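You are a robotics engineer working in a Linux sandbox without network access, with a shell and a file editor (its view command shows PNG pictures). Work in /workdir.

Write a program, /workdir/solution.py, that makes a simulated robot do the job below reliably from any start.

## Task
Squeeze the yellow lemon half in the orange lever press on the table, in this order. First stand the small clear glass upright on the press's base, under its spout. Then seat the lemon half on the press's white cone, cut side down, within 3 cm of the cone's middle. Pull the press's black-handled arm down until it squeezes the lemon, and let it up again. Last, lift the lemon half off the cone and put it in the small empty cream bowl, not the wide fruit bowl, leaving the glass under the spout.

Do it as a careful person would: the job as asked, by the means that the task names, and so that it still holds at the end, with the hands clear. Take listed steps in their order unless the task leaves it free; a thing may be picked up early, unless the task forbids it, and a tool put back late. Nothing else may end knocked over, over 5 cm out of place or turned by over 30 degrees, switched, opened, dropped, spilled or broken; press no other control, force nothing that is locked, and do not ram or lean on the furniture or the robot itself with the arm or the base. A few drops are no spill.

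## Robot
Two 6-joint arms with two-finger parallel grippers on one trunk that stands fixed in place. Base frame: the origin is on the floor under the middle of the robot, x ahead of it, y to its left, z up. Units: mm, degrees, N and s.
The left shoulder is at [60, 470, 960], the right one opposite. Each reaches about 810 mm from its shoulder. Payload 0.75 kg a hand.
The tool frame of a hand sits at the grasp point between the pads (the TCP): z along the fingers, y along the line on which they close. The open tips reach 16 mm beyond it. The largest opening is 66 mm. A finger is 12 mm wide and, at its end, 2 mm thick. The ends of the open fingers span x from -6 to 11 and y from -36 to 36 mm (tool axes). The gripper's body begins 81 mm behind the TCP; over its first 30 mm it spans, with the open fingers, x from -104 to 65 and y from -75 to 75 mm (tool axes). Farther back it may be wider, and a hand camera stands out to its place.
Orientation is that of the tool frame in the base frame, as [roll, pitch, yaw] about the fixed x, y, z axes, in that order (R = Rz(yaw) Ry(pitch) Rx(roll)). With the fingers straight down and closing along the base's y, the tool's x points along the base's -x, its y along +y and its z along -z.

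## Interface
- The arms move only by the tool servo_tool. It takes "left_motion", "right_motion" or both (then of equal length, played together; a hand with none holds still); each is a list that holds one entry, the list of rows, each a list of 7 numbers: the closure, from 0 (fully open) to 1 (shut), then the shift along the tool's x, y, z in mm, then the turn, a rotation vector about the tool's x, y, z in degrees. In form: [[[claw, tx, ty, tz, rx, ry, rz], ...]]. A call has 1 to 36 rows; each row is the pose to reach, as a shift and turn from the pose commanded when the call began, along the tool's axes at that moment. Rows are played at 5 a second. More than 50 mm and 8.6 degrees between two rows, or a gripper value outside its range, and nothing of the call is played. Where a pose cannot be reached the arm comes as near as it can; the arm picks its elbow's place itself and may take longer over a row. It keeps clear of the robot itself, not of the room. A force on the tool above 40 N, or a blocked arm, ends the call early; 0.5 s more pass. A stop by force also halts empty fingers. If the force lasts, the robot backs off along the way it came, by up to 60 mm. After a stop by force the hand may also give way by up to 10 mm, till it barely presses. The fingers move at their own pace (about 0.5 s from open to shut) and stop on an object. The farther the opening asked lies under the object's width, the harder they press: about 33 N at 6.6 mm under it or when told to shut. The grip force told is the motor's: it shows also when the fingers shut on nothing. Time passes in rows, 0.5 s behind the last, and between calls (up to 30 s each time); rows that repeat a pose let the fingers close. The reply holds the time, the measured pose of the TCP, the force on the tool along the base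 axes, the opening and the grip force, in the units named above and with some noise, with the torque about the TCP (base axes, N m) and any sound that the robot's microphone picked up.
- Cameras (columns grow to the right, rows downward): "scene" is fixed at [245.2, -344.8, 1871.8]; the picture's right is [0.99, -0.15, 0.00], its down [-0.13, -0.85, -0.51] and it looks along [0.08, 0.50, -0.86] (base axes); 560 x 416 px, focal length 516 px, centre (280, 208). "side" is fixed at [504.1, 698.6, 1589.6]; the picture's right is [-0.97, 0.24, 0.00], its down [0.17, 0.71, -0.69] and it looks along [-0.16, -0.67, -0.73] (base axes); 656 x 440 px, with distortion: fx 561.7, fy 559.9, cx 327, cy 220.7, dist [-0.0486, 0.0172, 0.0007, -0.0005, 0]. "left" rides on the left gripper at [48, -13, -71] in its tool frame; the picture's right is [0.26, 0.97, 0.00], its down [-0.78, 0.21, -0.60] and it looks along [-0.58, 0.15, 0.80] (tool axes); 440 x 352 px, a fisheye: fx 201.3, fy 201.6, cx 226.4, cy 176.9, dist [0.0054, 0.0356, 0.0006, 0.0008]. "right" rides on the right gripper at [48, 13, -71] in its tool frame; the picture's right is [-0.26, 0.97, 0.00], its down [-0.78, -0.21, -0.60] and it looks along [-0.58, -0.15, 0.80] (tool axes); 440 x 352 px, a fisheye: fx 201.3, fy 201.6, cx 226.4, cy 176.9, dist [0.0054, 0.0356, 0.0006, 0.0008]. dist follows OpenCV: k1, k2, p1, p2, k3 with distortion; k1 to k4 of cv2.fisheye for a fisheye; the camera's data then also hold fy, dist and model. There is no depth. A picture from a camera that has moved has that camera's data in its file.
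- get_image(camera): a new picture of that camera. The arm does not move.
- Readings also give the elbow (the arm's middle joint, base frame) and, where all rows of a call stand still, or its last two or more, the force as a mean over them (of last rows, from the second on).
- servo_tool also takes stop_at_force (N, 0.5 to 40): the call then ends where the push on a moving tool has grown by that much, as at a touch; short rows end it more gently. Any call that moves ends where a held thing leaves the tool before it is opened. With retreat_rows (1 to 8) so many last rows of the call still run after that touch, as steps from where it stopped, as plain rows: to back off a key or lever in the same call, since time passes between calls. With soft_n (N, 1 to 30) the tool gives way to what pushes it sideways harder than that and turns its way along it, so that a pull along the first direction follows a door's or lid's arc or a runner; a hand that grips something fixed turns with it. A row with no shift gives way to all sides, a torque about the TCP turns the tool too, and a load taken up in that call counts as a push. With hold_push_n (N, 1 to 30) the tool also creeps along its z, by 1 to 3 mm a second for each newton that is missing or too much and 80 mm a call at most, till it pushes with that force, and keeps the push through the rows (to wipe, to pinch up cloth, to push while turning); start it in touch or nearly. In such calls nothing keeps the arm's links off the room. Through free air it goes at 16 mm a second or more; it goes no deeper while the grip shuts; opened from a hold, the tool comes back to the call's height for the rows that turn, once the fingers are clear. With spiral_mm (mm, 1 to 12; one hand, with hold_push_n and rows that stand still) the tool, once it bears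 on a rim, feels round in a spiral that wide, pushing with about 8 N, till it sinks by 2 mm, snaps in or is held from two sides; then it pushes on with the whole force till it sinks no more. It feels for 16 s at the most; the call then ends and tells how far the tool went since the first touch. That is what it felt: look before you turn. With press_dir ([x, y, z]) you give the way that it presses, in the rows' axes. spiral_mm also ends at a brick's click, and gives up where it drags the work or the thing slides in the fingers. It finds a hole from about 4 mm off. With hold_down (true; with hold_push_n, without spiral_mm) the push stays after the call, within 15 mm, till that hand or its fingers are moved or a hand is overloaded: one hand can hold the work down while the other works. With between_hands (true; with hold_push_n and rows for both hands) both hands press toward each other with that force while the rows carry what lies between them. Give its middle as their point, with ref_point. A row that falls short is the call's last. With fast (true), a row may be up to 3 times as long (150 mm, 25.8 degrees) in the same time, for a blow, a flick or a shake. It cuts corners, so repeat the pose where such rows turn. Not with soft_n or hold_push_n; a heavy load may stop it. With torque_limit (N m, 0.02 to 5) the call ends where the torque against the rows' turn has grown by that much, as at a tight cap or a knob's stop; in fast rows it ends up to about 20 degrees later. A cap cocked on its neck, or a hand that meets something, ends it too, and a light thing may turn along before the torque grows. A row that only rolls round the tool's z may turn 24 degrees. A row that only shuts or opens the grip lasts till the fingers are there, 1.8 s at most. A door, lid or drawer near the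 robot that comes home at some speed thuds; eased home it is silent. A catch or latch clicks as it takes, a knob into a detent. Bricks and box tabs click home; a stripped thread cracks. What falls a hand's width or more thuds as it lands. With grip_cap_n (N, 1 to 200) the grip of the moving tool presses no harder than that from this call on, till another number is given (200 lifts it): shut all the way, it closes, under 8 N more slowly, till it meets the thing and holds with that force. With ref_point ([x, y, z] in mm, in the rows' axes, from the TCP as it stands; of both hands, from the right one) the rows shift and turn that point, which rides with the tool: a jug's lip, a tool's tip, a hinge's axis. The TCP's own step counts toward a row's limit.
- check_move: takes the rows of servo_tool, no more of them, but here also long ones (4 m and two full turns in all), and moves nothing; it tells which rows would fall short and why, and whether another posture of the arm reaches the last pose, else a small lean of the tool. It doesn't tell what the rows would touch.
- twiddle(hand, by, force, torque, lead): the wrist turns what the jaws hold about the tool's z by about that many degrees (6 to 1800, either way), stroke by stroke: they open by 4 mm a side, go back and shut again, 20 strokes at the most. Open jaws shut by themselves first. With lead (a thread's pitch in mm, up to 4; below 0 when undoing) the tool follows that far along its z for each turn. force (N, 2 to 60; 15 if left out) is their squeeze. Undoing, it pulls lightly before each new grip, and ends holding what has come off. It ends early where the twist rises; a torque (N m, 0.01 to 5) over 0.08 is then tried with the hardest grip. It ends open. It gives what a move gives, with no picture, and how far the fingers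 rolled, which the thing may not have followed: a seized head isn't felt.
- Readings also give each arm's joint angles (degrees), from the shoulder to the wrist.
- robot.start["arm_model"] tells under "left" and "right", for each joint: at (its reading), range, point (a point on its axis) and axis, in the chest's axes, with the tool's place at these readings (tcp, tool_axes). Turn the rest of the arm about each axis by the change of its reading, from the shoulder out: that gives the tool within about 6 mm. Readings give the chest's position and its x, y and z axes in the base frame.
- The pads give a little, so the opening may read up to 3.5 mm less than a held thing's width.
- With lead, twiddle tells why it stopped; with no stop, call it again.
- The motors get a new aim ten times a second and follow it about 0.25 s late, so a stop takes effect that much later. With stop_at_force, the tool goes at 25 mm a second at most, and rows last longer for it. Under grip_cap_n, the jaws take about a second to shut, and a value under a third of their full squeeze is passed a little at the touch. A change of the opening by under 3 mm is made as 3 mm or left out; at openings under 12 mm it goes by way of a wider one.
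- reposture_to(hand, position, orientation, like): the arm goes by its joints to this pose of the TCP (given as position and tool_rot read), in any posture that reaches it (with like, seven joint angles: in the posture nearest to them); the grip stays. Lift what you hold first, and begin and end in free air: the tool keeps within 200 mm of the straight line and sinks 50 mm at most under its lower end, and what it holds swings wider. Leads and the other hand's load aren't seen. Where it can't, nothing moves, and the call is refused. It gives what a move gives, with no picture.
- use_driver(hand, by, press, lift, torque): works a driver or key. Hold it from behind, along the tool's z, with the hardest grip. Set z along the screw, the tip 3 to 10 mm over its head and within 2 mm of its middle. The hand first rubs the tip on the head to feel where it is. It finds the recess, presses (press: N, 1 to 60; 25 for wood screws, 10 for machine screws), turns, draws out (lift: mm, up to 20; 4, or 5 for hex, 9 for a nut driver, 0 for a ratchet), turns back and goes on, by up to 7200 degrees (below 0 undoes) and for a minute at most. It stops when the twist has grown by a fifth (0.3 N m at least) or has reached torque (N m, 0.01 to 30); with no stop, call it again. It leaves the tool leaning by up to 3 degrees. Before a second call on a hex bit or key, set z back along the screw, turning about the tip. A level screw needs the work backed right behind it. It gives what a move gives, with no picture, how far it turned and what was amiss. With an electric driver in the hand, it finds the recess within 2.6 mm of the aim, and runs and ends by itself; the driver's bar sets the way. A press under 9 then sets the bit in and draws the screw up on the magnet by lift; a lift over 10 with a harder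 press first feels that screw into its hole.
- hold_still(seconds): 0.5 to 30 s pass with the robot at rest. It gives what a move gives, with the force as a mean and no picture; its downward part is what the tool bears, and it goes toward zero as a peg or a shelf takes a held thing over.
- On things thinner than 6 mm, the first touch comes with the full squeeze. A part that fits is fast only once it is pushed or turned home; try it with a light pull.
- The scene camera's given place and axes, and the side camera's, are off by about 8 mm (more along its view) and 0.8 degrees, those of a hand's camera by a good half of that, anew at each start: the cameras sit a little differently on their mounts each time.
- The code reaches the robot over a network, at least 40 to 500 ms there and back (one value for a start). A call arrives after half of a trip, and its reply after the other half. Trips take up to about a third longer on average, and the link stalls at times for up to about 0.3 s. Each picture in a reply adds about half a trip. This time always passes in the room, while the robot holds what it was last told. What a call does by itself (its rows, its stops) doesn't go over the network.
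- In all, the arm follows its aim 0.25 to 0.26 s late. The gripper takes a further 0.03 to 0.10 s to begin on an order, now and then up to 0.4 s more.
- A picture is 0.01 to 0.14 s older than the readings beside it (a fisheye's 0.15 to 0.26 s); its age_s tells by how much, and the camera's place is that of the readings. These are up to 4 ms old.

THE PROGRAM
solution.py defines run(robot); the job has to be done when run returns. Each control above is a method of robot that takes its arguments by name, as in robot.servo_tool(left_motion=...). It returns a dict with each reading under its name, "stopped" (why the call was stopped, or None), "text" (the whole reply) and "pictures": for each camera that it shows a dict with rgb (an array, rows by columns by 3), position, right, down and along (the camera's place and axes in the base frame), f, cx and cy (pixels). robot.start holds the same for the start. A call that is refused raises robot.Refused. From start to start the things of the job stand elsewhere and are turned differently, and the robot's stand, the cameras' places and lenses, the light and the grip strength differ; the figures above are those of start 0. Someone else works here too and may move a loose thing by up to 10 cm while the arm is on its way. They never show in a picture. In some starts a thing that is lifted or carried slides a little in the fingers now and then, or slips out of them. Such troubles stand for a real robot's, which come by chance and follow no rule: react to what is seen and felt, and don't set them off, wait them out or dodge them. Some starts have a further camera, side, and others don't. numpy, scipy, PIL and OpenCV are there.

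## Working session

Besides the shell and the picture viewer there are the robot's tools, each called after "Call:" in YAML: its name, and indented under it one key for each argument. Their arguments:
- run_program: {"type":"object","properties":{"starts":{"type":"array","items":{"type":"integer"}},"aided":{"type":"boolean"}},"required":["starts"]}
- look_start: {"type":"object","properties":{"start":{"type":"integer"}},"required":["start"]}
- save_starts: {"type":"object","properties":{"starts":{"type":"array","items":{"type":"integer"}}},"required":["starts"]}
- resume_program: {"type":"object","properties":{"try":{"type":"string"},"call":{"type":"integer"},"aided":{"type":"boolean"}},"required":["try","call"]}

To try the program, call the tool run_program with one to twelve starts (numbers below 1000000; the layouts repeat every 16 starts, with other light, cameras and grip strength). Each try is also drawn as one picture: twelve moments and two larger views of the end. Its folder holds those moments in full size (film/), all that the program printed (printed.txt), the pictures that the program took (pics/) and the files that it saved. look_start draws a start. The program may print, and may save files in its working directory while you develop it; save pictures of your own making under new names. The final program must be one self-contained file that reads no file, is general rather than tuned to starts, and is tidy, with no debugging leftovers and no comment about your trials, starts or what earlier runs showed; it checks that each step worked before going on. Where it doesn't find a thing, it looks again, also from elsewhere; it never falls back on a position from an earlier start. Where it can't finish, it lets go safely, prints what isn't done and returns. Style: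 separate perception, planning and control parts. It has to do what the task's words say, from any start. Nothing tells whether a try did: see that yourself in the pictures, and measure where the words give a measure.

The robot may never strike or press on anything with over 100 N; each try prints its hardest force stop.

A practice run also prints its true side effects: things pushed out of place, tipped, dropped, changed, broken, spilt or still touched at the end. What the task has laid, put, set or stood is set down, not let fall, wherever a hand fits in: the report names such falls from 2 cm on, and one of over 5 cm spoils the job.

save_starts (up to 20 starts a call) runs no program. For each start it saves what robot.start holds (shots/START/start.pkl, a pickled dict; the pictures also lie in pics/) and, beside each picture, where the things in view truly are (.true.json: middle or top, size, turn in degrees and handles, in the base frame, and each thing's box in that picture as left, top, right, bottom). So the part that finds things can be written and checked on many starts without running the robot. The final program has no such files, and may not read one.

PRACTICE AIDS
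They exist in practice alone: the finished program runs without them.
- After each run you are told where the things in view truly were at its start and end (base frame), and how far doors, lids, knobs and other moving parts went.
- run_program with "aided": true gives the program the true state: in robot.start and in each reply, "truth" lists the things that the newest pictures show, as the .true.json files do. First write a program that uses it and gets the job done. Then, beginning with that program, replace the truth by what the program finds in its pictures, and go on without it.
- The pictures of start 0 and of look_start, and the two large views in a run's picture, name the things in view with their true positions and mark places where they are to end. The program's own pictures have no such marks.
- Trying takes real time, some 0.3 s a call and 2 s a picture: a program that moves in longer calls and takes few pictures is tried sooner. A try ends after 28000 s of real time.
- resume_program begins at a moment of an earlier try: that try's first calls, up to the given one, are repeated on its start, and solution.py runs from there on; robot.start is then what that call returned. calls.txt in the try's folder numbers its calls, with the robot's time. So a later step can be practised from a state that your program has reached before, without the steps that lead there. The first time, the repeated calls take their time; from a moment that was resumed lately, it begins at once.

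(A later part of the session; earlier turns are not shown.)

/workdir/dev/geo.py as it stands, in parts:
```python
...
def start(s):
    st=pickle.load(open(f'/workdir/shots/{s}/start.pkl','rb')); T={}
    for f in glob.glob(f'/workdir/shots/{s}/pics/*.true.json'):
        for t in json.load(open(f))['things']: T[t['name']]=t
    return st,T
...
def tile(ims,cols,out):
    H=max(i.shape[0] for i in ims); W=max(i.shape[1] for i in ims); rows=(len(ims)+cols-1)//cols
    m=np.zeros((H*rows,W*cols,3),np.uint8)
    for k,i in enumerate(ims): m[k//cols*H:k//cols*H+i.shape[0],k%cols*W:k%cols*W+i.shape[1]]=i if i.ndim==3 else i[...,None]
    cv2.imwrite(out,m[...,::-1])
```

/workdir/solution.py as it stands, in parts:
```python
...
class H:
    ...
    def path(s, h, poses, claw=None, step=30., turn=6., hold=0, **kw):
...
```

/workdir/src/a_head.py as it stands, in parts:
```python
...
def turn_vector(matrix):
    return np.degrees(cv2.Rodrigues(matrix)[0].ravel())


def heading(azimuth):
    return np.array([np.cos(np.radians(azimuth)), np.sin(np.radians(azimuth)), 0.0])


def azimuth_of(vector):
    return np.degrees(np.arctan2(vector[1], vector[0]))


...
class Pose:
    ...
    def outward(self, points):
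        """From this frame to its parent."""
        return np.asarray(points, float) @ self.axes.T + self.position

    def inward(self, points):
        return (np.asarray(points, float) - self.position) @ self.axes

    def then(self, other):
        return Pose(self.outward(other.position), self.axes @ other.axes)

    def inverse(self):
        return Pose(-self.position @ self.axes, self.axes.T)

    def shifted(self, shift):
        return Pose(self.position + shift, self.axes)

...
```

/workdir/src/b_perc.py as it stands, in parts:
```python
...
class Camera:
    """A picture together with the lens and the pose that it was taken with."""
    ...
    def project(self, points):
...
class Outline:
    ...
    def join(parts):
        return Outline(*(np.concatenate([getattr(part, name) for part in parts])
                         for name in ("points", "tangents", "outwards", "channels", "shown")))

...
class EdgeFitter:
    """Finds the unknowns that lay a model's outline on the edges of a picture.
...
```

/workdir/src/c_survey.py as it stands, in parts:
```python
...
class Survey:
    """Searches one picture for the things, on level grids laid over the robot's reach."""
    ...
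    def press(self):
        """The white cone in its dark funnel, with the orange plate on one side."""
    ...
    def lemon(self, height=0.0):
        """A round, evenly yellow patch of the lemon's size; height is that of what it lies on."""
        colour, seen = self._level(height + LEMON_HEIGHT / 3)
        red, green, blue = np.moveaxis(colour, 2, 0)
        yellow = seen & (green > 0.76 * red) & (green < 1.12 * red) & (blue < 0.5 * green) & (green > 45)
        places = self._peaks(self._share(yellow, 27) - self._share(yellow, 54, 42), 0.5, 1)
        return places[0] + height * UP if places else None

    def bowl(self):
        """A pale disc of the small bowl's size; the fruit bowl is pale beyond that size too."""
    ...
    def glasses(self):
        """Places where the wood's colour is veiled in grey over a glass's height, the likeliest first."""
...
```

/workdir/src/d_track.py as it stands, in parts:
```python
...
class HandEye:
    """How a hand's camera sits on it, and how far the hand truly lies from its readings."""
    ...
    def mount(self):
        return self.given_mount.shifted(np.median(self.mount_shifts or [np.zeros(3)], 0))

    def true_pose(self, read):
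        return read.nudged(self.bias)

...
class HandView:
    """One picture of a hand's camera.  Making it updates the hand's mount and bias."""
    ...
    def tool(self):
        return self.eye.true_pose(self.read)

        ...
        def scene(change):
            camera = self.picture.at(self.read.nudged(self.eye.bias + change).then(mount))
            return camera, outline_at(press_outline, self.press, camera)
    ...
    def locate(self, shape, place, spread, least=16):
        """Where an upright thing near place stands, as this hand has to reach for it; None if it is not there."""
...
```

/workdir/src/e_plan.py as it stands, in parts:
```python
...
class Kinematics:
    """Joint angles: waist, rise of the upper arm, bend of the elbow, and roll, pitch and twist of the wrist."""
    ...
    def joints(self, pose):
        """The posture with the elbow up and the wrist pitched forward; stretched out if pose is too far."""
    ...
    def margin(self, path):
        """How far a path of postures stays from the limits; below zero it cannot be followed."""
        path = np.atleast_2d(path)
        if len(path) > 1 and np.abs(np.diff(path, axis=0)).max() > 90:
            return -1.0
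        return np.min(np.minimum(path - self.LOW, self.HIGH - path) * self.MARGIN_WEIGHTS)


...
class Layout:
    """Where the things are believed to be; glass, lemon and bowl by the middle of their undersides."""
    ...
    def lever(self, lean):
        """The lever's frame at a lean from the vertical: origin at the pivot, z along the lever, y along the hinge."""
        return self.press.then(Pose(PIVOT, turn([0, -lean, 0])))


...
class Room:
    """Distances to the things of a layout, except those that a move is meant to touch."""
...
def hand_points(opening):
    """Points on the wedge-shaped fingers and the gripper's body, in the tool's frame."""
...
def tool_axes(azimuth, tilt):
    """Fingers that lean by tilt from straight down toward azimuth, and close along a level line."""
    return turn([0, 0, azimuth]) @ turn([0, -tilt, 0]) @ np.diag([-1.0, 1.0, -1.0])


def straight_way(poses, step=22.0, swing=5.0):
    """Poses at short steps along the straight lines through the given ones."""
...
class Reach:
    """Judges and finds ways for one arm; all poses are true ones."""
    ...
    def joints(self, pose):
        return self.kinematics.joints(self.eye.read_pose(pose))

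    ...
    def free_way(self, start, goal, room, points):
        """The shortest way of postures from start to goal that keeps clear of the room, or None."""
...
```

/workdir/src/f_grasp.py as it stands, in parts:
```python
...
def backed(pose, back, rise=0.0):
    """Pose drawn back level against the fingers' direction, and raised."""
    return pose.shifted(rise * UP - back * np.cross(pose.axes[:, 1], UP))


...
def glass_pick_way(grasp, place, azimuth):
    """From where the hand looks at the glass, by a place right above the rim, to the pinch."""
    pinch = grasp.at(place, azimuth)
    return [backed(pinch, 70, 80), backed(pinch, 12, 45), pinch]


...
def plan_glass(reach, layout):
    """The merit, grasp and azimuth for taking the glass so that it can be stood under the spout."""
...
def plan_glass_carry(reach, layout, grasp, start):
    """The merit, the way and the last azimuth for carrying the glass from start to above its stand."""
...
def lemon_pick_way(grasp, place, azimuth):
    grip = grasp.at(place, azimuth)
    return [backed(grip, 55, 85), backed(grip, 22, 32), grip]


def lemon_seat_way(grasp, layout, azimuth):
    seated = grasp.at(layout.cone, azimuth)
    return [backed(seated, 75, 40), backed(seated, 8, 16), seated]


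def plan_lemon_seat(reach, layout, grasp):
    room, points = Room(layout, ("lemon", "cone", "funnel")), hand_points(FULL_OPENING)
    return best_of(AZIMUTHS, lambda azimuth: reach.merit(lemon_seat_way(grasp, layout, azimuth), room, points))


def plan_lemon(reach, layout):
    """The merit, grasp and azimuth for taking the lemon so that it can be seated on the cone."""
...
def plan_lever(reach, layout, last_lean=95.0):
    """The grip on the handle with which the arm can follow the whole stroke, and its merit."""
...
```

```bash
cd /workdir; cat > src/g_arm.py <<'E'
# ======================================================================================
# Control: one arm
# ======================================================================================

class Trouble(Exception):
    """A step did not come off."""


class Arm:
    """Moves a soft arm through true poses.

    Friction makes each joint stop short of its aim, on the side that it came from, so the aim leads
    the joint by HALF_PLAY in its sense of motion; trim takes up what remains (sag, load).
    """

    HALF_PLAY = np.array([0.17, 0.68, 0.40, 0.15, 0.22, 0.15])

    def __init__(self, robot, side):
        self.robot, self.side = robot, side
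        self.kinematics = Kinematics(robot.start["arm_model"][side], np.array(robot.start["chest position"], float))
        self._take(robot.start)
        self.eye = HandEye(self.read, robot.start["pictures"][side])
        self.reach = Reach(self.kinematics, self.eye)
        self.home, self.aim = self.read, self.read
        self.sense, self.trim, self.turning_points = np.zeros(6), np.zeros(6), self.joints
        self.closure = 0.0

    def _take(self, reply):
        axes = Rotation.from_euler("xyz", reply[self.side + "_tool_rot"], degrees=True).as_matrix()
        self.read = Pose(np.array(reply[self.side + "_position"], float), axes)
        self.joints = self.kinematics.joints(self.read)
        self.opening = float(reply[self.side + "_grip_width"])
        self.force = np.array(reply[self.side + "_wrist_force"], float)

    @property
    def pose(self):
        return self.eye.true_pose(self.read)

    def _aim_for(self, joints):
        change = joints - self.turning_points
        moving = (change * self.sense > 0) | (np.abs(change) > 0.04)
        self.sense = np.where(moving, np.sign(change), self.sense)
        self.turning_points = np.where(moving, joints, self.turning_points)
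        return self.kinematics.pose(joints + self.trim + self.sense * self.HALF_PLAY)

    def _play(self, aims, **options):
        """Sends the aims in as few calls as their limits allow; returns why a call stopped, or None."""
        aims = straight_way([self.aim] + aims, 45.0, 7.0)[1:]
        while aims:
            rows, back = [], self.aim.inverse()
            while aims and len(rows) < 36 and (not rows or np.linalg.norm(rows[-1][4:]) < 100):
                last = aims.pop(0)
                step = back.then(last)
                rows.append(np.r_[self.closure, step.position, turn_vector(step.axes)].tolist())
            reply = self.robot.servo_tool(**{self.side + "_motion": [rows]}, **options)
            self._take(reply)
            self.aim = last
            if reply["stopped"]:
                self.aim, self.sense, self.trim = self.read, np.zeros(6), np.zeros(6)
                return reply["stopped"]
        return None

    def follow(self, path, touching=False, **options):
        """Goes through a path of postures.  With touching, falling short is not taken for sag."""
        if self.kinematics.margin(path[-1]) < -8:
            raise Trouble("a pose is out of reach")
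        self.turning_points = self.joints
        aims = [self._aim_for(joints) for joints in path]
        stopped = self._play(aims + aims[-1:], **options)
        if stopped:
            raise Trouble(f"the {self.side} arm was stopped: {stopped}")
        if not touching:
            self.trim = np.clip(self.trim + path[-1] - self.joints, -2.5, 2.5)

    def move(self, *poses, step=20.0, **options):
        """Goes along straight lines."""
        self.follow([self.reach.joints(pose) for pose in straight_way([self.pose, *poses], step)[1:]], **options)

    def travel(self, goal, room, carried=np.zeros((0, 3))):
        """Goes to goal by some way that is free."""
        way = self.reach.free_way(self.joints, goal, room, np.r_[hand_points(self.opening), carried])
        if way is None:
            raise Trouble("there is no free way")
        self.follow(way[1:])

    def settle(self, pose, tolerance=1.2, tries=4):
        """Creeps to a pose in free air until the readings agree with it."""
        for _ in range(tries):
            if np.linalg.norm(self.pose.position - pose.position) < tolerance:
                break
            self.move(pose, step=8.0)

    def open_to(self, opening, **options):
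        self.closure = float(np.clip(1 - opening / FULL_OPENING, 0, 1))
        self._play([self.aim] * 3, **options)

    def grip(self, force):
        self.closure = 1.0
        self._play([self.aim] * 6, grip_cap_n=force)

    def look(self, press, held=None):
        picture = self.robot.get_image(camera=self.side)["pictures"][self.side]
        return HandView(self.eye, picture, self.opening, press, held)


E
cat > dev/dbg.py <<'E'


# ---------------------------------------------------------------- development only
import pickle, time as _time
np.set_printoptions(precision=1, suppress=True, linewidth=220)
LOG = []
_fits = []
def _flush():
    pickle.dump(LOG, open('log.pkl', 'wb'))
_solve = EdgeFitter.solve
def _solve2(self, *a, **k):
    f = _solve(self, *a, **k)
    cam, o = self.scene(f.values)
    if LOG: LOG[-1].setdefault('fits', []).append((cam.project(o.points).astype(np.float32), f.shown, f.matched, f.values))
    return f
EdgeFitter.solve = _solve2
class Spy:
    def __init__(s, r): s.r = r; s.start = r.start; s.Refused = r.Refused; s.truth = {}; s.n = 0; s.last = r.start; s._t(r.start)
    def _t(s, rep):
        tr = rep.get('truth')
        for t in (tr['things'] if isinstance(tr, dict) else tr) if tr else []: s.truth[t['name']] = t
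    def servo_tool(s, **k):
        rep = s.r.servo_tool(**k); s.n += 1; s.last = rep
        h = 'left' if 'left_motion' in k else 'right'
        LOG.append(dict(n=s.n, kind='move', args=k, read={a: b for a, b in rep.items() if a not in ('pictures', 'truth')}))
        extra = [l for l in rep['text'].split('\n') if not l.startswith(('left_', 'right_', 'chest', 'clock'))]
        print(f"  #{s.n} t={rep['clock']} {h[0]} rows={len(k[h+'_motion'][0])} p={rep[h+'_position']} F={rep[h+'_wrist_force']} w={rep[h+'_grip_width']} gf={rep[h+'_grip_force']}", rep['stopped'] or '', ' '.join(extra)[:160] if 'sound' in rep['text'] or rep['stopped'] else '')
        return rep
    def get_image(s, **k):
        rep = s.r.get_image(**k); s.n += 1; s._t(rep)
        LOG.append(dict(n=s.n, kind='pic', cam=k['camera'], pic=rep['pictures'][k['camera']], truth=dict(s.truth), read={a: b for a, b in s.last.items() if a not in ('pictures', 'truth', 'text')}))
        return rep
    def __getattr__(s, a): return getattr(s.r, a)
_hv = HandView.__init__
def _hv2(self, eye, picture, opening, press, *a, **k):
    LOG[-1]['state'] = dict(bias=eye.bias.copy(), shifts=list(eye.mount_shifts), fixed=eye.fixed_at and (eye.fixed_at.position, eye.fixed_at.axes), opening=opening, press=(press.position, press.axes), given=(eye.given_mount.position, eye.given_mount.axes), a=a, k=k)
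    _hv(self, eye, picture, opening, press, *a, **k); f = LOG[-1]['fits'][-1]
    print(f"  #{LOG[-1]['n']} view press={self.sees_press} {f[2].sum()}/{f[1].sum()} bias={eye.bias} mount={eye.mount.position-eye.given_mount.position} tool={self.tool.position}")
HandView.__init__ = _hv2
_loc = HandView.locate
def _loc2(self, shape, place, *a, **k):
    r = _loc(self, shape, place, *a, **k); f = LOG[-1]['fits'][-1]
    print(f"     locate {shape.__name__} {f[2].sum()}/{f[1].sum()} shift={f[3]} -> {r}"); return r
HandView.locate = _loc2
_run = run
def run(robot):
    try: _run(Spy(robot))
    finally: _flush(); print('cpu', round(_time.process_time(), 1))
E
cat > dev/x1.py <<'E'
def run(robot):
    arms = {side: Arm(robot, side) for side in ("left", "right")}
    survey = Survey(Camera(robot.start["pictures"]["scene"]))
    lay = Layout(survey.press(), survey.glasses()[0], survey.lemon(), survey.bowl())
    print('layout', lay.press.position, lay.glass, lay.lemon, lay.bowl)
    arm = arms['left']; r = arm.reach
    def tr(n):
        t = robot.truth.get(n)
        if t: print('   TRUTH', n, {k: t[k] for k in ('centre', 'tilt', 'foot_top_z', 'now') if k in t})
    az = azimuth_of(lay.press.position - arm.kinematics.shoulder)
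    arm.travel(Pose(lay.press.position - 230 * heading(az) + 290 * UP, tool_axes(az, 15)), Room(lay))
    v = arm.look(lay.press)
    for name, shape in (('glass', glass_outline), ('lemon', lemon_outline), ('bowl', bowl_outline)):
        p = v.locate(shape, getattr(lay, name), 10)
        if p is not None: setattr(lay, name, p)
    m, g, az = plan_glass(r, lay); print('glass plan', m, g.tilt, g.tool.position, az)
    arm.travel(glass_pick_way(g, lay.glass, az)[0], Room(lay))
    lay.glass = arm.look(lay.press).locate(glass_outline, lay.glass, 10)
    arm.open_to(PINCH_OPENING)
    arm.move(glass_pick_way(g, lay.glass, az)[1])
    p = arm.look(lay.press).locate(glass_outline, lay.glass, 4)
    if p is not None: lay.glass = p
    goal = glass_pick_way(g, lay.glass, az)[2]
    arm.move(goal, step=10); print('goal', goal.position, arm.pose.position); arm.settle(goal)
    arm.look(lay.press).locate(glass_outline, lay.glass, 3); tr('juice glass')
    arm.grip(25)
    held = arm.pose.inverse().then(Pose(lay.glass))
    m, way, az = plan_glass_carry(r, lay, g, arm.pose)
    arm.move(way[0], step=8); arm.look(lay.press).locate(glass_outline, arm.pose.then(held).position, 4); tr('juice glass')
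    arm.move(*way[1:3], step=12); arm.look(lay.press).locate(glass_outline, arm.pose.then(held).position, 4); tr('juice glass')
    arm.move(way[3], step=8); arm.look(lay.press); arm.settle(way[3]); tr('juice glass')
    down = g.at(lay.stand - 3 * UP, az)
    arm.move(down, step=3, touching=True); print('down', down.position, arm.pose.position); arm.look(lay.press); tr('juice glass')
    arm.open_to(16)
    arm.move(arm.pose.then(Pose(-60 * UP)), step=10)
    lay.glass = lay.stand
    arm.open_to(66)
    arm.move(backed(arm.pose, 40, 30)); arm.look(lay.press).locate(glass_outline, lay.glass, 6); tr('juice glass')
    m, g, az = plan_lemon(r, lay); print('lemon plan', m, g.tilt, g.tool.position, az)
    arm.travel(lemon_pick_way(g, lay.lemon, az)[0], Room(lay))
    lay.lemon = arm.look(lay.press).locate(lemon_outline, lay.lemon, 12)
    arm.move(lemon_pick_way(g, lay.lemon, az)[1], step=14)
    lay.lemon = arm.look(lay.press).locate(lemon_outline, lay.lemon, 4)
    goal = lemon_pick_way(g, lay.lemon, az)[2]
    arm.move(goal.shifted(6 * UP), step=8); print('goal', goal.position, arm.pose.position)
    p = arm.look(lay.press).locate(lemon_outline, lay.lemon, 3); tr('lemon half')
    if p is not None: lay.lemon = p
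    goal = lemon_pick_way(g, lay.lemon, az)[2]
    arm.settle(goal); print('goal', goal.position, arm.pose.position)
    arm.look(lay.press).locate(lemon_outline, lay.lemon, 3); tr('lemon half')
    arm.grip(20)
    held = arm.pose.inward(lay.lemon); ball = (arm.pose.inward(lay.lemon + 10 * UP), 33)
    arm.move(arm.pose.shifted(20 * UP), step=6); arm.look(lay.press, ball).locate(lemon_outline, arm.pose.outward(held), 3); tr('lemon half')
    arm.move(arm.pose.shifted(50 * UP), step=12)
    az, m = plan_lemon_seat(r, lay, g); way = lemon_seat_way(g, lay, az); lay.lemon = None
    arm.travel(way[0], Room(lay)); arm.look(lay.press, ball); tr('lemon half')
    arm.move(way[1], step=12); arm.look(lay.press, ball); tr('lemon half')
    arm.settle(way[2].shifted(8 * UP))
    for dz in (2, -3, -8):
        arm.move(way[2].shifted(dz * UP), step=3, touching=True); print('down', way[2].position + dz * UP, arm.pose.position); arm.look(lay.press, ball); tr('lemon half')
    arm.open_to(66)
    arm.move(way[1], way[0], step=10); lay.lemon = lay.cone
    arm.look(lay.press).locate(lemon_outline, lay.lemon, 5); tr('lemon half')
    grip, m = plan_lever(r, lay); print('lever', m, grip)
    at = lambda lean: lay.lever(lean).then(grip)
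    arm.travel(at(LEVER_REST).then(Pose(-65 * UP)), Room(lay)); arm.look(lay.press)
    arm.move(at(LEVER_REST), step=12); arm.look(lay.press); arm.settle(at(LEVER_REST), 2)
    arm.grip(15)
    def lean():
        p = lay.lever(0).inward(arm.pose.then(grip.inverse()).outward(HANDLE_AT * UP)); return round(np.degrees(np.arctan2(-p[0], p[2])), 1), round(np.hypot(p[0], p[2])), round(p[1])
    prev = LEVER_REST
    for l in (30, 45, 60, 70, 76, 82, 88, 94, 100, 60, LEVER_REST):
        arm.move(*[at(x) for x in np.linspace(prev, l, int(abs(l - prev) / 4) + 2)[1:]], touching=True); prev = l
        print('lean', l, lean()); robot.get_image(camera='scene'); tr('citrus press arm'); tr('lemon half'); tr('reamer cone')
    arm.open_to(66)
    arm.move(at(LEVER_REST).then(Pose(-65 * UP))); robot.get_image(camera='scene'); tr('citrus press arm')
E
cat src/*.py dev/x1.py dev/dbg.py > solution.py; python3 -c "import solution"
```

```text
(no output)
```

Call:
run_program:
  starts: [1,3]
  aided: true

```text
start 1: the program ran to its end; ended at 179 s after 89 calls; force stops 0; side effects: none; picture: runs/005_start1/film.png
truly, at the start (base frame, mm): juice glass middle [481.0, 16.0, 790.0], turned -41.0 degrees; juice spout stand top [423.0, 150.0, 760.0], turned -90.0 degrees; lemon half middle [307.0, -32.0, 763.0], turned -4.0 degrees; citrus press middle [501.0, 150.0, 858.0], turned -90.0 degrees; citrus press arm middle [578.0, 150.0, 1098.0], turned to -0.0 degrees (shut 0.0, open 78.0); dessert bowl middle [385.0, 321.0, 771.0], turned -103.0 degrees; carrot baby food jar lid middle [380.0, 560.0, 808.0], turned -90.0 degrees; carrot baby food jar middle [380.0, 560.0, 778.0], turned -90.0 degrees; toddler spoon middle [380.0, 450.0, 748.0],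 turned 102.0 degrees
truly, at the end (base frame, mm): juice glass middle [441.0, 151.0, 806.0], turned -28.0 degrees; juice spout stand top [423.0, 150.0, 760.0], turned -90.0 degrees; lemon half middle [574.0, 178.0, 929.0], turned 144.0 degrees; citrus press middle [501.0, 150.0, 858.0], turned -90.0 degrees; citrus press arm middle [578.0, 150.0, 1098.0], turned to -0.0 degrees (shut 0.0, open 78.0); dessert bowl middle [385.0, 321.0, 771.0], turned -103.0 degrees; reamer cone middle [540.0, 150.0, 914.0], slid to -0.0 (shut 0.0, open 4.0); nook window sash middle [922.0, 150.0, 1276.0], slid to -0.0 (shut 0.0, open 470.0); citrus press cord middle [661.0, 159.0, 760.0]; apple middle [676.0, 400.0, 784.0], turned 90.0 degrees; citrus press plug middle [740.0, 180.0, 759.0], turned -91.0 degrees
truly, parts that move: citrus press arm turns from 0 (shut) to 78 (open) degrees: -0 at the start, -0 to 78 on the way, -0 at the end; reamer cone slides from 0 (shut) to 4 (open) mm: -0 at the start, -0 to 1 on the way, -0 at the end; nook window sash slides from 0 (shut) to 470 (open) mm: -0 at the start, -0 to -0 on the way, -0 at the end
ot_top_z': [894.0, 965.0]}
   TRUTH reamer cone {'centre': [540.0, 150.0, 914.0], 'now': -0.0}
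  #75 t=158.8 l rows=3 p=[417.5, 138.6, 999.4] F=[6.4, -8.4, 7.5] w=19.8 gf=13.7  
lean 82 (np.float64(80.7), 208, -3)
   TRUTH citrus press arm {'centre': [493.0, 150.0, 986.0], 'now': 65.5}
   TRUTH lemon half {'centre': [573.0, 178.0, 929.0], 'tilt': 33, 'foot_top_z': [894.0, 965.0]}
   TRUTH reamer cone {'centre': [540.0, 150.0, 914.0], 'now': -0.0}
  #77 t=160.9 l rows=3 p=[416.5, 138.7, 978.4] F=[6.0, -10.1, 8.1] w=19.8 gf=13.7  
lean 88 (np.float64(86.6), 207, -3)
   TRUTH citrus press arm {'centre': [493.0, 150.0, 973.0], 'now': 71.6}
   TRUTH lemon half {'centre': [573.0, 178.0, 929.0], 'tilt': 33, 'foot_top_z': [894.0, 965.0]}
   TRUTH reamer cone {'centre': [540.0, 150.0, 914.0], 'now': -0.0}
  #79 t=163.1 l rows=3 p=[417.3, 138.7, 956.6] F=[-7.9, -3.1, 8.1] w=19.8 gf=14.1  
lean 94 (np.float64(92.7), 206, -3)
   TRUTH citrus press arm {'centre': [494.0, 150.0, 959.0], 'now': 77.8}
   TRUTH lemon half {'centre': [573.0, 178.0, 929.0], 'tilt': 33, 'foot_top_z': [893.0, 965.0]}
   TRUTH reamer cone {'centre': [540.0, 150.0, 914.0], 'now': -0.0}
  #81 t=166.0 l rows=3 p=[419.1, 138.4, 956.3] F=[-16.7, 8.1, 24.3] w=21.2 gf=15.2  
lean 100 (np.float64(92.9), 204, -3)
   TRUTH citrus press arm {'centre': [494.0, 150.0, 958.0], 'now': 78.0}
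   TRUTH lemon half {'centre': [574.0, 178.0, 929.0], 'tilt': 33, 'foot_top_z': [893.0, 965.0]}
   TRUTH reamer cone {'centre': [540.0, 150.0, 914.0], 'now': -0.0}
  #83 t=170.1 l rows=13 p=[442.1, 137.5, 1070.6] F=[-3.5, -3.7, -0.3] w=19.6 gf=12.9  
lean 60 (np.float64(59.8), 209, -4)
   TRUTH citrus press arm {'centre': [506.0, 150.0, 1034.0], 'now': 43.5}
   TRUTH lemon half {'centre': [574.0, 178.0, 929.0], 'tilt': 33, 'foot_top_z': [893.0, 965.0]}
   TRUTH reamer cone {'centre': [540.0, 150.0, 914.0], 'now': -0.0}
  #85 t=174.1 l rows=12 p=[559.1, 137.7, 1162.9] F=[-26.5, 5.9, -3.0] w=19.6 gf=13.7  
lean 17.5 (np.float64(17.7), 208, -2)
   TRUTH citrus press arm {'centre': [578.0, 150.0, 1098.0], 'now': -0.0}
   TRUTH lemon half {'centre': [574.0, 178.0, 929.0], 'tilt': 33, 'foot_top_z': [893.0, 965.0]}
   TRUTH reamer cone {'centre': [540.0, 150.0, 914.0], 'now': -0.0}
  #87 t=176.6 l rows=3 p=[561.2, 140.4, 1163.0] F=[-24.0, 4.7, -7.7] w=66.0 gf=0.1  
  #88 t=178.6 l rows=5 p=[561.7, 203.2, 1165.0] F=[19.6, -4.1, 0.9] w=66.0 gf=0.2  
   TRUTH citrus press arm {'centre': [578.0, 150.0, 1098.0], 'now': -0.0}
cpu 23.7

start 3: the program crashed; ended at 83 s after 36 calls; force stops 0; side effects: none; picture: runs/005_start3/film.png
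truly, at the start (base frame, mm): juice glass middle [430.0, 1.0, 790.0], turned 94.0 degrees; juice spout stand top [440.0, 128.0, 760.0], turned -92.0 degrees; lemon half middle [291.0, 23.0, 763.0], turned 55.0 degrees; citrus press middle [518.0, 126.0, 858.0], turned -92.0 degrees; citrus press arm middle [595.0, 123.0, 1098.0], turned to -0.0 degrees (shut 0.0, open 78.0); dessert bowl middle [376.0, 316.0, 771.0], turned -19.0 degrees; carrot baby food jar lid middle [380.0, 560.0, 808.0], turned -90.0 degrees; carrot baby food jar middle [380.0, 560.0, 778.0], turned -90.0 degrees; toddler spoon middle [380.0, 450.0, 748.0], turned 102.0 degrees
truly, at the end (base frame, mm): juice glass middle [433.0, -75.0, 790.0], turned 97.0 degrees; juice spout stand top [440.0, 128.0, 760.0], turned -92.0 degrees; lemon half middle [291.0, 23.0, 763.0], turned 55.0 degrees; citrus press middle [518.0, 126.0, 858.0], turned -92.0 degrees; citrus press arm middle [595.0, 123.0, 1098.0], turned to -0.0 degrees (shut 0.0, open 78.0); dessert bowl middle [376.0, 316.0, 771.0], turned -19.0 degrees; letter block middle [380.0, -110.0, 765.0], turned 124.0 degrees; letter block middle [405.0, -175.0, 765.0], turned 107.0 degrees; reamer cone middle [557.0, 124.0, 914.0], slid to -0.0 (shut 0.0, open 4.0); letter block middle [380.0, -240.0, 765.0], turned 90.0 degrees; crayon middle [600.0, -170.0, 752.0], turned 90.0 degrees; citrus press cord middle [670.0, 140.0, 758.0]; place mat middle [660.0, -119.0, 746.0], its own corners [[793.0, -277.0, 746.0], [778.0, 41.0, 746.0], [535.0, 36.0, 746.0], [550.0, -282.0, 746.0]], 100% lying open; crayon middle [600.0, -210.0, 752.0], turned 90.0 degrees; toddler spoon middle [380.0, 450.0, 748.0], turned 102.0 degrees; crayon middle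 [600.0, -249.0, 752.0], turned 90.0 degrees
truly, parts that move: citrus press arm turns from 0 (shut) to 78 (open) degrees: -0 at the start, -0 to -0 on the way, -0 at the end; reamer cone slides from 0 (shut) to 4 (open) mm: -0 at the start, -0 to -0 on the way, -0 at the end
  1.7  7.4] tool=[414.9 156.6 841.2]
   TRUTH juice glass {'centre': [433.0, -75.0, 790.0], 'tilt': 0, 'foot_top_z': [745.0, 835.0]}
  #27 t=60.9 l rows=3 p=[411.9, 141.9, 838.9] F=[1.0, -4.7, 3.5] w=16.0 gf=0.0  
  #28 t=63.2 l rows=7 p=[374.4, 123.2, 878.4] F=[0.2, 2.3, -8.6] w=16.0 gf=0.1  
  #29 t=65.0 l rows=3 p=[374.0, 122.4, 879.3] F=[0.5, 2.5, -6.6] w=65.9 gf=0.0  
  #30 t=66.8 l rows=4 p=[339.0, 102.1, 908.5] F=[0.7, 1.8, -9.5] w=65.9 gf=0.0  
  #31 view press=True 51/54 bias=[ 0.2 14.5  0.3  1.5 -0.2  4.3] mount=[-5.9  1.7  7.5] tool=[338.9 116.2 909.4]
     locate glass_outline 2/76 shift=[0.1 0.9 0.1] -> None
   TRUTH juice glass {'centre': [433.0, -75.0, 790.0], 'tilt': 0, 'foot_top_z': [745.0, 835.0]}
lemon plan 1.0 52 [-5.3  0.  17.4] -95.0
  #32 t=74.9 l rows=26 p=[235.3, 96.2, 885.3] F=[9.2, -13.6, -2.2] w=65.9 gf=0.2  
  #33 t=79.1 l rows=17 p=[293.7, 69.9, 852.2] F=[2.5, -2.1, 4.4] w=65.9 gf=0.1  
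  #34 view press=False 0/8 bias=[ 0.2 14.5  0.3  1.5 -0.2  4.3] mount=[-5.9  1.7  7.5] tool=[294.7  84.7 851.2]
     locate lemon_outline 19/23 shift=[11.8 22.8 -6.1] -> [296.8  47.  745. ]
  #35 t=82.1 l rows=6 p=[300.2, 59.7, 789.8] F=[-7.9, 7.0, 7.4] w=65.9 gf=0.0  
  #36 view press=False 0/7 bias=[ 0.2 14.5  6.4  1.5 -0.2  4.3] mount=[-5.9  1.7  7.5] tool=[301.2  74.1 795.4]
     locate lemon_outline 17/33 shift=[-5.1 -1.8 -0.9] -> None
cpu 22.2
Traceback (most recent call last):
  File "solution.py", line 1250, in run
    try: _run(Spy(robot))
         ~~~~^^^^^^^^^^^^
  File "solution.py", line 1171, in run
    goal = lemon_pick_way(g, lay.lemon, az)[2]
           ~~~~~~~~~~~~~~^^^^^^^^^^^^^^^^^^
  File "solution.py", line 978, in lemon_pick_way
    grip = grasp.at(place, azimuth)
  File "solution.py", line 906, in at
    return Pose(place, turn(azimuth * UP)).then(self.tool)
           ~~~~~~~~~~~~~~~~~~~~~~~~~~~~~~~~~~~~^^^^^^^^^^^
  File "solution.py", line 78, in then
    return Pose(self.outward(other.position), self.axes @ other.axes)
                ~~~~~~~~~~~~^^^^^^^^^^^^^^^^
  File "solution.py", line 72, in outward
    return np.asarray(points, float) @ self.axes.T + self.position
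           ~~~~~~~~~~~~~~~~~~~~~~~~~~~~~~~~~~~~~~~~^~~~~~~~~~~~~~~
TypeError: unsupported operand type(s) for +: 'float' and 'NoneType'
```

```bash
cd /workdir; head -130 runs/005_start1/printed.txt | cut -c1-200; cat > dev/vw.py <<'E'
import pickle, sys, numpy as np, cv2
sys.path.insert(0,'/workdir/dev')
from geo import tile
run=sys.argv[1]; L=pickle.load(open(f'/workdir/runs/{run}/log.pkl','rb')); want=[int(x) for x in sys.argv[4:]]; k=float(sys.argv[3]); ims=[]
for e in L:
    if e['kind']!='pic' or (want and e['n'] not in want): continue
    im=cv2.resize(np.asarray(e['pic']['rgb']),None,fx=k,fy=k,interpolation=cv2.INTER_CUBIC)
    for uv,sh,ma,_ in e.get('fits',[]):
        for p,s,m in zip((uv+0.5)*k-0.5,sh,ma):
            if s: cv2.circle(im,tuple(np.round(p*16).astype(int)),int(13*k),(0,255,0) if m else (255,0,255),-1,cv2.LINE_AA,4)
    if e['cam'] in('left','right'): im=np.ascontiguousarray(im[::-1,::-1])
    cv2.putText(im,str(e['n']),(5,22),0,0.7,(255,255,0),2); ims.append(im)
tile(ims,int(sys.argv[2]),'/workdir/v/m.png')
E
```

```text
layout [528.7 162.3 745. ] [474.  31. 745.] [291. -17. 745.] [374.9 334.7 745. ]
  #1 t=5.2 l rows=13 p=[335.7, 288.7, 1032.4] F=[2.3, 0.0, 6.7] w=66.0 gf=0.1  
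  #2 view press=True 105/116 bias=[-11.2  13.    3.5  -1.9   0.8   1.4] mount=[-0.1  0.  -1.5] tool=[ 324.3  302.  1035.6]
     locate glass_outline 0/0 shift=[0. 0. 0.] -> None
     locate lemon_outline 31/33 shift=[ 4.2 -3.9  0. ] -> [295.2 -20.9 745. ]
     locate bowl_outline 48/48 shift=[ 0.8 -0.   0.3] -> [375.7 334.7 745. ]
glass plan 0.6235893917806011 46 [-2.9 31.8 82. ] 10.0
  #3 t=20.8 l rows=18 p=[410.7, 38.2, 898.7] F=[-5.7, 14.6, 2.7] w=66.0 gf=0.0  
  #4 view press=True 62/63 bias=[-17.1  11.4   0.6  -3.1   1.9   0.7] mount=[-0.1 -0.  -1.4] tool=[393.4  48.4 899.1]
     locate glass_outline 55/77 shift=[ 1.  -2.5  0.1] -> [475.   28.5 745. ]
  #5 t=23.8 l rows=3 p=[410.4, 37.1, 899.1] F=[-4.1, 7.9, 1.8] w=30.0 gf=0.0  
  #6 t=25.7 l rows=5 p=[472.0, 46.6, 872.4] F=[-10.4, 17.4, 2.9] w=30.0 gf=0.0  
  #7 view press=True 32/35 bias=[-17.3  10.7   0.8  -3.3   2.    0.7] mount=[-0.1 -0.  -1.4] tool=[454.1  56.9 872.7]
     locate glass_outline 37/58 shift=[-2.2 -0.8  0.7] -> [472.7  27.7 745. ]
  #8 t=28.9 l rows=6 p=[482.4, 47.7, 828.8] F=[-9.9, 16.9, 4.2] w=30.0 gf=0.1  
goal [464.4  58.5 827. ] [465.1  58.4 828.8]
  #9 t=30.2 l rows=2 p=[482.5, 46.7, 827.9] F=[-8.1, 13.3, 5.0] w=30.0 gf=0.1  
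  #10 t=31.6 l rows=2 p=[481.6, 46.3, 827.5] F=[8.7, -12.0, -0.6] w=30.0 gf=0.4  
  #11 t=33.0 l rows=2 p=[480.4, 49.8, 822.9] F=[7.7, -15.0, -2.1] w=30.0 gf=0.2  
  #12 t=34.3 l rows=2 p=[482.6, 48.7, 828.7] F=[0.6, -2.6, -1.8] w=30.0 gf=0.0  
  #13 view press=True 23/26 bias=[-17.9  10.3   0.3  -3.3   2.    0.8] mount=[-0.1 -0.  -1.4] tool=[464.3  58.9 828.3]
     locate glass_outline 28/58 shift=[-1.9 -0.1  0.7] -> None
   TRUTH juice glass {'centre': [481.0, 16.0, 790.0], 'tilt': 0, 'foot_top_z': [745.0, 835.0]}
  #14 t=38.4 l rows=6 p=[482.9, 47.8, 829.9] F=[1.9, -1.3, 0.6] w=8.4 gf=21.0  
  #15 t=40.3 l rows=4 p=[481.1, 49.5, 837.9] F=[4.2, -7.5, -9.9] w=6.8 gf=24.0  
  #16 view press=False 14/15 bias=[-17.9  10.3   0.3  -3.3   2.    0.8] mount=[-0.1 -0.  -1.4] tool=[463.   59.5 837.9]
     locate glass_outline 27/56 shift=[ 2.2 -0.6  0.1] -> None
   TRUTH juice glass {'centre': [483.0, 20.0, 797.0], 'tilt': 6, 'foot_top_z': [748.0, 847.0]}
  #17 t=45.8 l rows=17 p=[374.9, 185.1, 854.7] F=[5.8, -7.6, -3.2] w=6.0 gf=26.2  
  #18 view press=True 32/45 bias=[-18.8  12.6  -0.5  -2.4   2.2   1.2] mount=[-0.1 -0.  -1.4] tool=[355.6 197.6 853.5]
     locate glass_outline 31/57 shift=[ 6.6 -1.4  0.5] -> None
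   TRUTH juice glass {'centre': [379.0, 156.0, 813.0], 'tilt': 10, 'foot_top_z': [760.0, 865.0]}
  #19 t=49.3 l rows=7 p=[424.5, 180.8, 862.9] F=[-7.8, 7.7, 3.5] w=6.0 gf=26.2  
  #20 view press=True 29/44 bias=[-19.   12.   -0.3  -2.6   2.1   1.1] mount=[-0.1 -0.  -1.4] tool=[405.4 192.6 862.1]
  #21 t=52.0 l rows=3 p=[422.0, 181.5, 853.5] F=[-6.3, 10.1, 2.4] w=6.0 gf=26.1  
   TRUTH juice glass {'centre': [430.0, 150.0, 822.0], 'tilt': 11, 'foot_top_z': [769.0, 875.0]}
  #22 t=54.3 l rows=6 p=[424.7, 179.7, 851.1] F=[-3.2, 2.6, 15.7] w=6.0 gf=26.3  
down [403.4 194.2 839. ] [405.7 191.7 850.8]
  #23 view press=True 32/44 bias=[-19.3  12.1  -0.8  -2.5   2.2   1.1] mount=[-0.1 -0.  -1.4] tool=[405.2 191.7 849.9]
   TRUTH juice glass {'centre': [430.0, 149.0, 810.0], 'tilt': 11, 'foot_top_z': [757.0, 863.0]}
  #24 t=56.9 l rows=3 p=[422.8, 181.8, 841.6] F=[0.3, 1.1, 4.9] w=16.0 gf=0.0  
  #25 t=59.5 l rows=8 p=[379.2, 177.2, 880.0] F=[8.5, -11.7, -7.4] w=16.0 gf=0.1  
  #26 t=61.4 l rows=3 p=[378.5, 178.0, 881.1] F=[6.3, -12.6, -6.3] w=66.0 gf=0.0  
  #27 t=63.1 l rows=4 p=[339.9, 171.3, 911.5] F=[7.9, -13.0, -6.4] w=66.0 gf=0.1  
  #28 view press=True 69/77 bias=[-20.3  13.7  -0.3  -2.9   2.3   0.9] mount=[-0.1 -0.  -1.5] tool=[318.7 185.2 910.7]
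     locate glass_outline 54/75 shift=[14.4  0.4  2.6] -> [426.1 163.7 760. ]
   TRUTH juice glass {'centre': [441.0, 151.0, 806.0], 'tilt': 0, 'foot_top_z': [761.0, 851.0]}
lemon plan 1.0 52 [-5.3  0.  17.4] -90.0
  #29 t=72.0 l rows=31 p=[319.6, 26.3, 854.2] F=[2.8, -2.3, 4.6] w=66.0 gf=0.1  
  #30 view press=False 0/0 bias=[-20.3  13.7  -2.9  -2.9   2.3   0.9] mount=[-0.1 -0.  -1.5] tool=[299.5  41.4 850.3]
     locate lemon_outline 33/34 shift=[-15.2  -2.7   0.1] -> [280.1 -23.7 745. ]
  #31 t=75.3 l rows=7 p=[299.6, -10.7, 796.9] F=[-6.4, 10.4, 8.1] w=66.0 gf=0.0  
  #32 view press=False 0/0 bias=[-20.3  13.7  -2.9  -2.9   2.3   0.9] mount=[-0.1 -0.  -1.5] tool=[279.9   3.8 793. ]
     locate lemon_outline 30/33 shift=[ 2.8  1.8 -2.6] -> [282.8 -21.9 745. ]
  #33 t=78.4 l rows=6 p=[304.6, -29.9, 768.5] F=[-7.4, 10.7, 7.7] w=66.0 gf=0.0  
goal [282.8 -16.6 762.4] [284.3 -16.2 768.2]
  #34 view press=False 0/0 bias=[-20.3  13.7  -0.3  -2.9   2.3   0.9] mount=[-0.1 -0.  -1.5] tool=[284.5 -15.1 766.7]
     locate lemon_outline 13/32 shift=[ 1.3  1.9 -2. ] -> None
   TRUTH lemon half {'centre': [307.0, -32.0, 763.0], 'tilt': 0, 'foot_top_z': [745.0, 781.0]}
  #35 t=80.8 l rows=2 p=[303.3, -31.6, 764.5] F=[-4.0, 6.7, 7.0] w=66.0 gf=0.0  
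  #36 t=82.2 l rows=2 p=[301.9, -28.8, 760.8] F=[2.8, -2.0, 2.8] w=66.0 gf=0.4  
  #37 t=83.5 l rows=2 p=[302.2, -29.6, 761.1] F=[-4.5, 5.5, -3.1] w=66.0 gf=0.1  
  #38 t=85.0 l rows=2 p=[303.0, -30.6, 762.2] F=[5.4, -7.1, -7.5] w=66.0 gf=0.1  
goal [282.8 -16.6 762.4] [282.7 -16.9 761.9]
  #39 view press=False 0/0 bias=[-20.3  13.7  -0.3  -2.9   2.3   0.9] mount=[-0.1 -0.  -1.5] tool=[282.8 -15.6 761. ]
     locate lemon_outline 13/32 shift=[ 0.7  1.8 -2.2] -> None
   TRUTH lemon half {'centre': [307.0, -32.0, 763.0], 'tilt': 0, 'foot_top_z': [745.0, 781.0]}
  #40 t=88.4 l rows=6 p=[302.9, -30.2, 762.3] F=[5.3, -6.6, 0.0] w=57.2 gf=15.5  
  #41 t=90.4 l rows=5 p=[301.3, -28.4, 774.2] F=[8.4, -10.7, -12.7] w=56.2 gf=15.9  
  #42 view press=False 0/0 bias=[-20.3  13.7  -0.3  -2.9   2.3   0.9] mount=[-0.1 -0.  -1.5] tool=[281.  -13.1 773.3]
     locate lemon_outline 0/0 shift=[0. 0. 0.] -> None
   TRUTH lemon half {'centre': [305.0, -30.0, 775.0], 'tilt': 2, 'foot_top_z': [756.0, 794.0]}
  #43 t=93.3 l rows=6 p=[300.6, -28.4, 824.2] F=[9.4, -12.3, -10.8] w=56.2 gf=15.6  
  #44 t=100.4 l rows=30 p=[439.6, 88.5, 942.6] F=[-10.9, 18.4, -2.5] w=56.2 gf=15.5  
  #45 t=102.9 l rows=8 p=[477.2, 110.1, 1002.3] F=[-10.7, 19.2, -2.7] w=56.2 gf=15.5  
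  #46 view press=True 37/45 bias=[-15.5  11.3   0.1  -3.2   1.2   0.2] mount=[-0.1 -0.  -1.5] tool=[ 461.5  120.7 1001.7]
   TRUTH lemon half {'centre': [478.0, 112.0, 998.0], 'tilt': 7, 'foot_top_z': [975.0, 1020.0]}
  #47 t=106.4 l rows=8 p=[532.3, 143.7, 970.9] F=[-14.4, 15.3, -0.1] w=56.2 gf=15.3  
  #48 view press=True 26/27 bias=[-15.   11.2  -0.1  -3.2   1.    0.5] mount=[-0.1 -0.  -1.5] tool=[517.4 154.5 970. ]
   TRUTH lemon half {'centre': [533.0, 146.0, 966.0], 'tilt': 6, 'foot_top_z': [945.0, 988.0]}
  #49 t=109.0 l rows=3 p=[539.7, 148.9, 962.6] F=[0.7, -3.9, 5.6] w=56.2 gf=14.9  
  #50 t=110.8 l rows=4 p=[539.0, 149.1, 956.4] F=[3.0, -2.5, 5.5] w=56.2 gf=15.1  
down [524.1 159.7 956.4] [524.  160.3 956.3]
  #51 view press=True 23/24 bias=[-14.9  11.2  -0.3  -3.2   1.1   0.5] mount=[-0.1 -0.  -1.5] tool=[523.8 159.7 955.1]
   TRUTH lemon half {'centre': [540.0, 151.0, 951.0], 'tilt': 5, 'foot_top_z': [930.0, 973.0]}
  #52 t=113.5 l rows=3 p=[539.7, 148.8, 955.9] F=[0.7, -3.6, 7.8] w=56.2 gf=15.3  
down [524.1 159.7 951.4] [524.8 160.  955.6]
  #53 view press=True 23/24 bias=[-14.8  11.2  -0.5  -3.2   1.1   0.5] mount=[-0.1 -0.  -1.5] tool=[524.7 159.4 954.8]
   TRUTH lemon half {'centre': [541.0, 151.0, 951.0], 'tilt': 4, 'foot_top_z': [930.0, 972.0]}
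  #54 t=116.7 l rows=5 p=[540.3, 148.5, 954.9] F=[3.4, -4.6, 10.2] w=56.0 gf=14.6  
down [524.1 159.7 946.4] [525.5 159.7 954.4]
  #55 view press=True 24/25 bias=[-15.   11.2   0.4  -3.3   1.1   0.5] mount=[-0.1 -0.  -1.5] tool=[525.3 159.2 954.4]
   TRUTH lemon half {'centre': [542.0, 151.0, 950.0], 'tilt': 3, 'foot_top_z': [931.0, 969.0]}
  #56 t=119.4 l rows=3 p=[539.3, 147.6, 948.0] F=[2.9, -3.4, 5.2] w=65.6 gf=0.0  
  #57 t=122.7 l rows=12 p=[474.4, 109.9, 984.1] F=[1.0, 1.3, -7.5] w=65.6 gf=0.1  
  #58 view press=True 59/64 bias=[-15.8  11.5  -0.3  -3.2   1.2   0.4] mount=[-0.1 -0.  -1.5] tool=[458.6 121.  983.3]
     locate lemon_outline 1/32 shift=[ 1.7 -3.5 -0.4] -> None
   TRUTH lemon half {'centre': [573.0, 178.0, 929.0], 'tilt': 34, 'foot_top_z': [894.0, 965.0]}
lever 0.6372430444659792 Pose(position=array([  0. ,  -5.9, 207. ]), axes=array([[ 0. , -1. ,  0. ],
       [-0.2, -0. , -1. ],
       [ 1. ,  0. , -0.2]]))
  #59 t=132.0 l rows=34 p=[457.3, 169.8, 1152.1] F=[21.3, -9.2, 9.4] w=65.6 gf=0.0  
  #60 t=136.0 l rows=15 p=[556.0, 210.0, 1196.6] F=[-23.4, 1.7, -10.1] w=65.6 gf=0.0  
  #61 view press=True 62/76 bias=[-11.1  15.4   8.7  -2.5   1.3   1.1] mount=[-0.1 -0.  -1.5] tool=[ 545.6  226.3 1205.2]
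  #62 t=139.6 l rows=8 p=[559.4, 141.0, 1163.4] F=[-24.2, 7.2, -6.6] w=65.6 gf=0.1  
  #63 view press=True 47/70 bias=[-11.4  16.3  10.   -2.6   1.3   0.9] mount=[-0.1  0.  -1.5] tool=[ 548.4  157.6 1173.3]
  #64 t=144.9 l rows=6 p=[558.8, 138.2, 1163.9] F=[1.4, 1.4, 4.8] w=19.6 gf=14.2  
  #65 t=146.9 l rows=5 p=[518.4, 138.0, 1146.6] F=[19.1, -5.8, 6.7] w=19.6 gf=13.8  
lean 30 (np.float64(29.9), 209, -2)
   TRUTH citrus press arm {'centre': [553.0, 150.0, 1086.0], 'now': 12.3}
   TRUTH lemon half {'centre': [573.0, 178.0, 929.0], 'tilt': 33, 'foot_top_z': [894.0, 965.0]}
   TRUTH reamer cone {'centre': [540.0, 150.0, 914.0], 'now': -0.0}
  #67 t=149.5 l rows=5 p=[475.2, 137.9, 1115.0] F=[14.5, -4.8, 3.4] w=19.6 gf=13.7  
lean 45 (np.float64(44.6), 210, -3)
   TRUTH citrus press arm {'centre': [527.0, 150.0, 1064.0], 'now': 27.5}
   TRUTH lemon half {'centre': [573.0, 178.0, 929.0], 'tilt': 33, 'foot_top_z': [894.0, 965.0]}
   TRUTH reamer cone {'centre': [540.0, 150.0, 914.0], 'now': -0.0}
  #69 t=152.1 l rows=5 p=[441.6, 137.8, 1071.1] F=[13.9, -5.3, 1.0] w=19.6 gf=13.7  
lean 60 (np.float64(59.8), 210, -3)
   TRUTH citrus press arm {'centre': [506.0, 150.0, 1034.0], 'now': 43.4}
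   TRUTH lemon half {'centre': [573.0, 178.0, 929.0], 'tilt': 33, 'foot_top_z': [894.0, 965.0]}
   TRUTH reamer cone {'centre': [540.0, 150.0, 914.0], 'now': -0.0}
  #71 t=154.5 l rows=4 p=[427.3, 139.1, 1040.1] F=[5.4, -6.9, 6.5] w=19.6 gf=13.8  
lean 70 (np.float64(69.2), 209, -2)
   TRUTH citrus press arm {'centre': [498.0, 151.0, 1014.0], 'now': 53.4}
   TRUTH lemon half {'centre': [573.0, 179.0, 929.0], 'tilt': 33, 'foot_top_z': [894.0, 965.0]}
   TRUTH reamer cone {'centre': [540.0, 150.0, 914.0], 'now': -0.0}
  #73 t=156.7 l rows=3 p=[421.6, 139.1, 1020.4] F=[5.1, -7.3, 5.9] w=19.8 gf=14.0  
lean 76 (np.float64(74.8), 209, -2)
   TRUTH citrus press arm {'centre': [495.0, 151.0, 1000.0], 'now': 59.4}
```

```bash
cd /workdir; python3 dev/vw.py 005_start1 4 1.2 2 4 7 13 16 18 20 23 28 30 32 34 39 42 46 48
```

```text
(no output)
```

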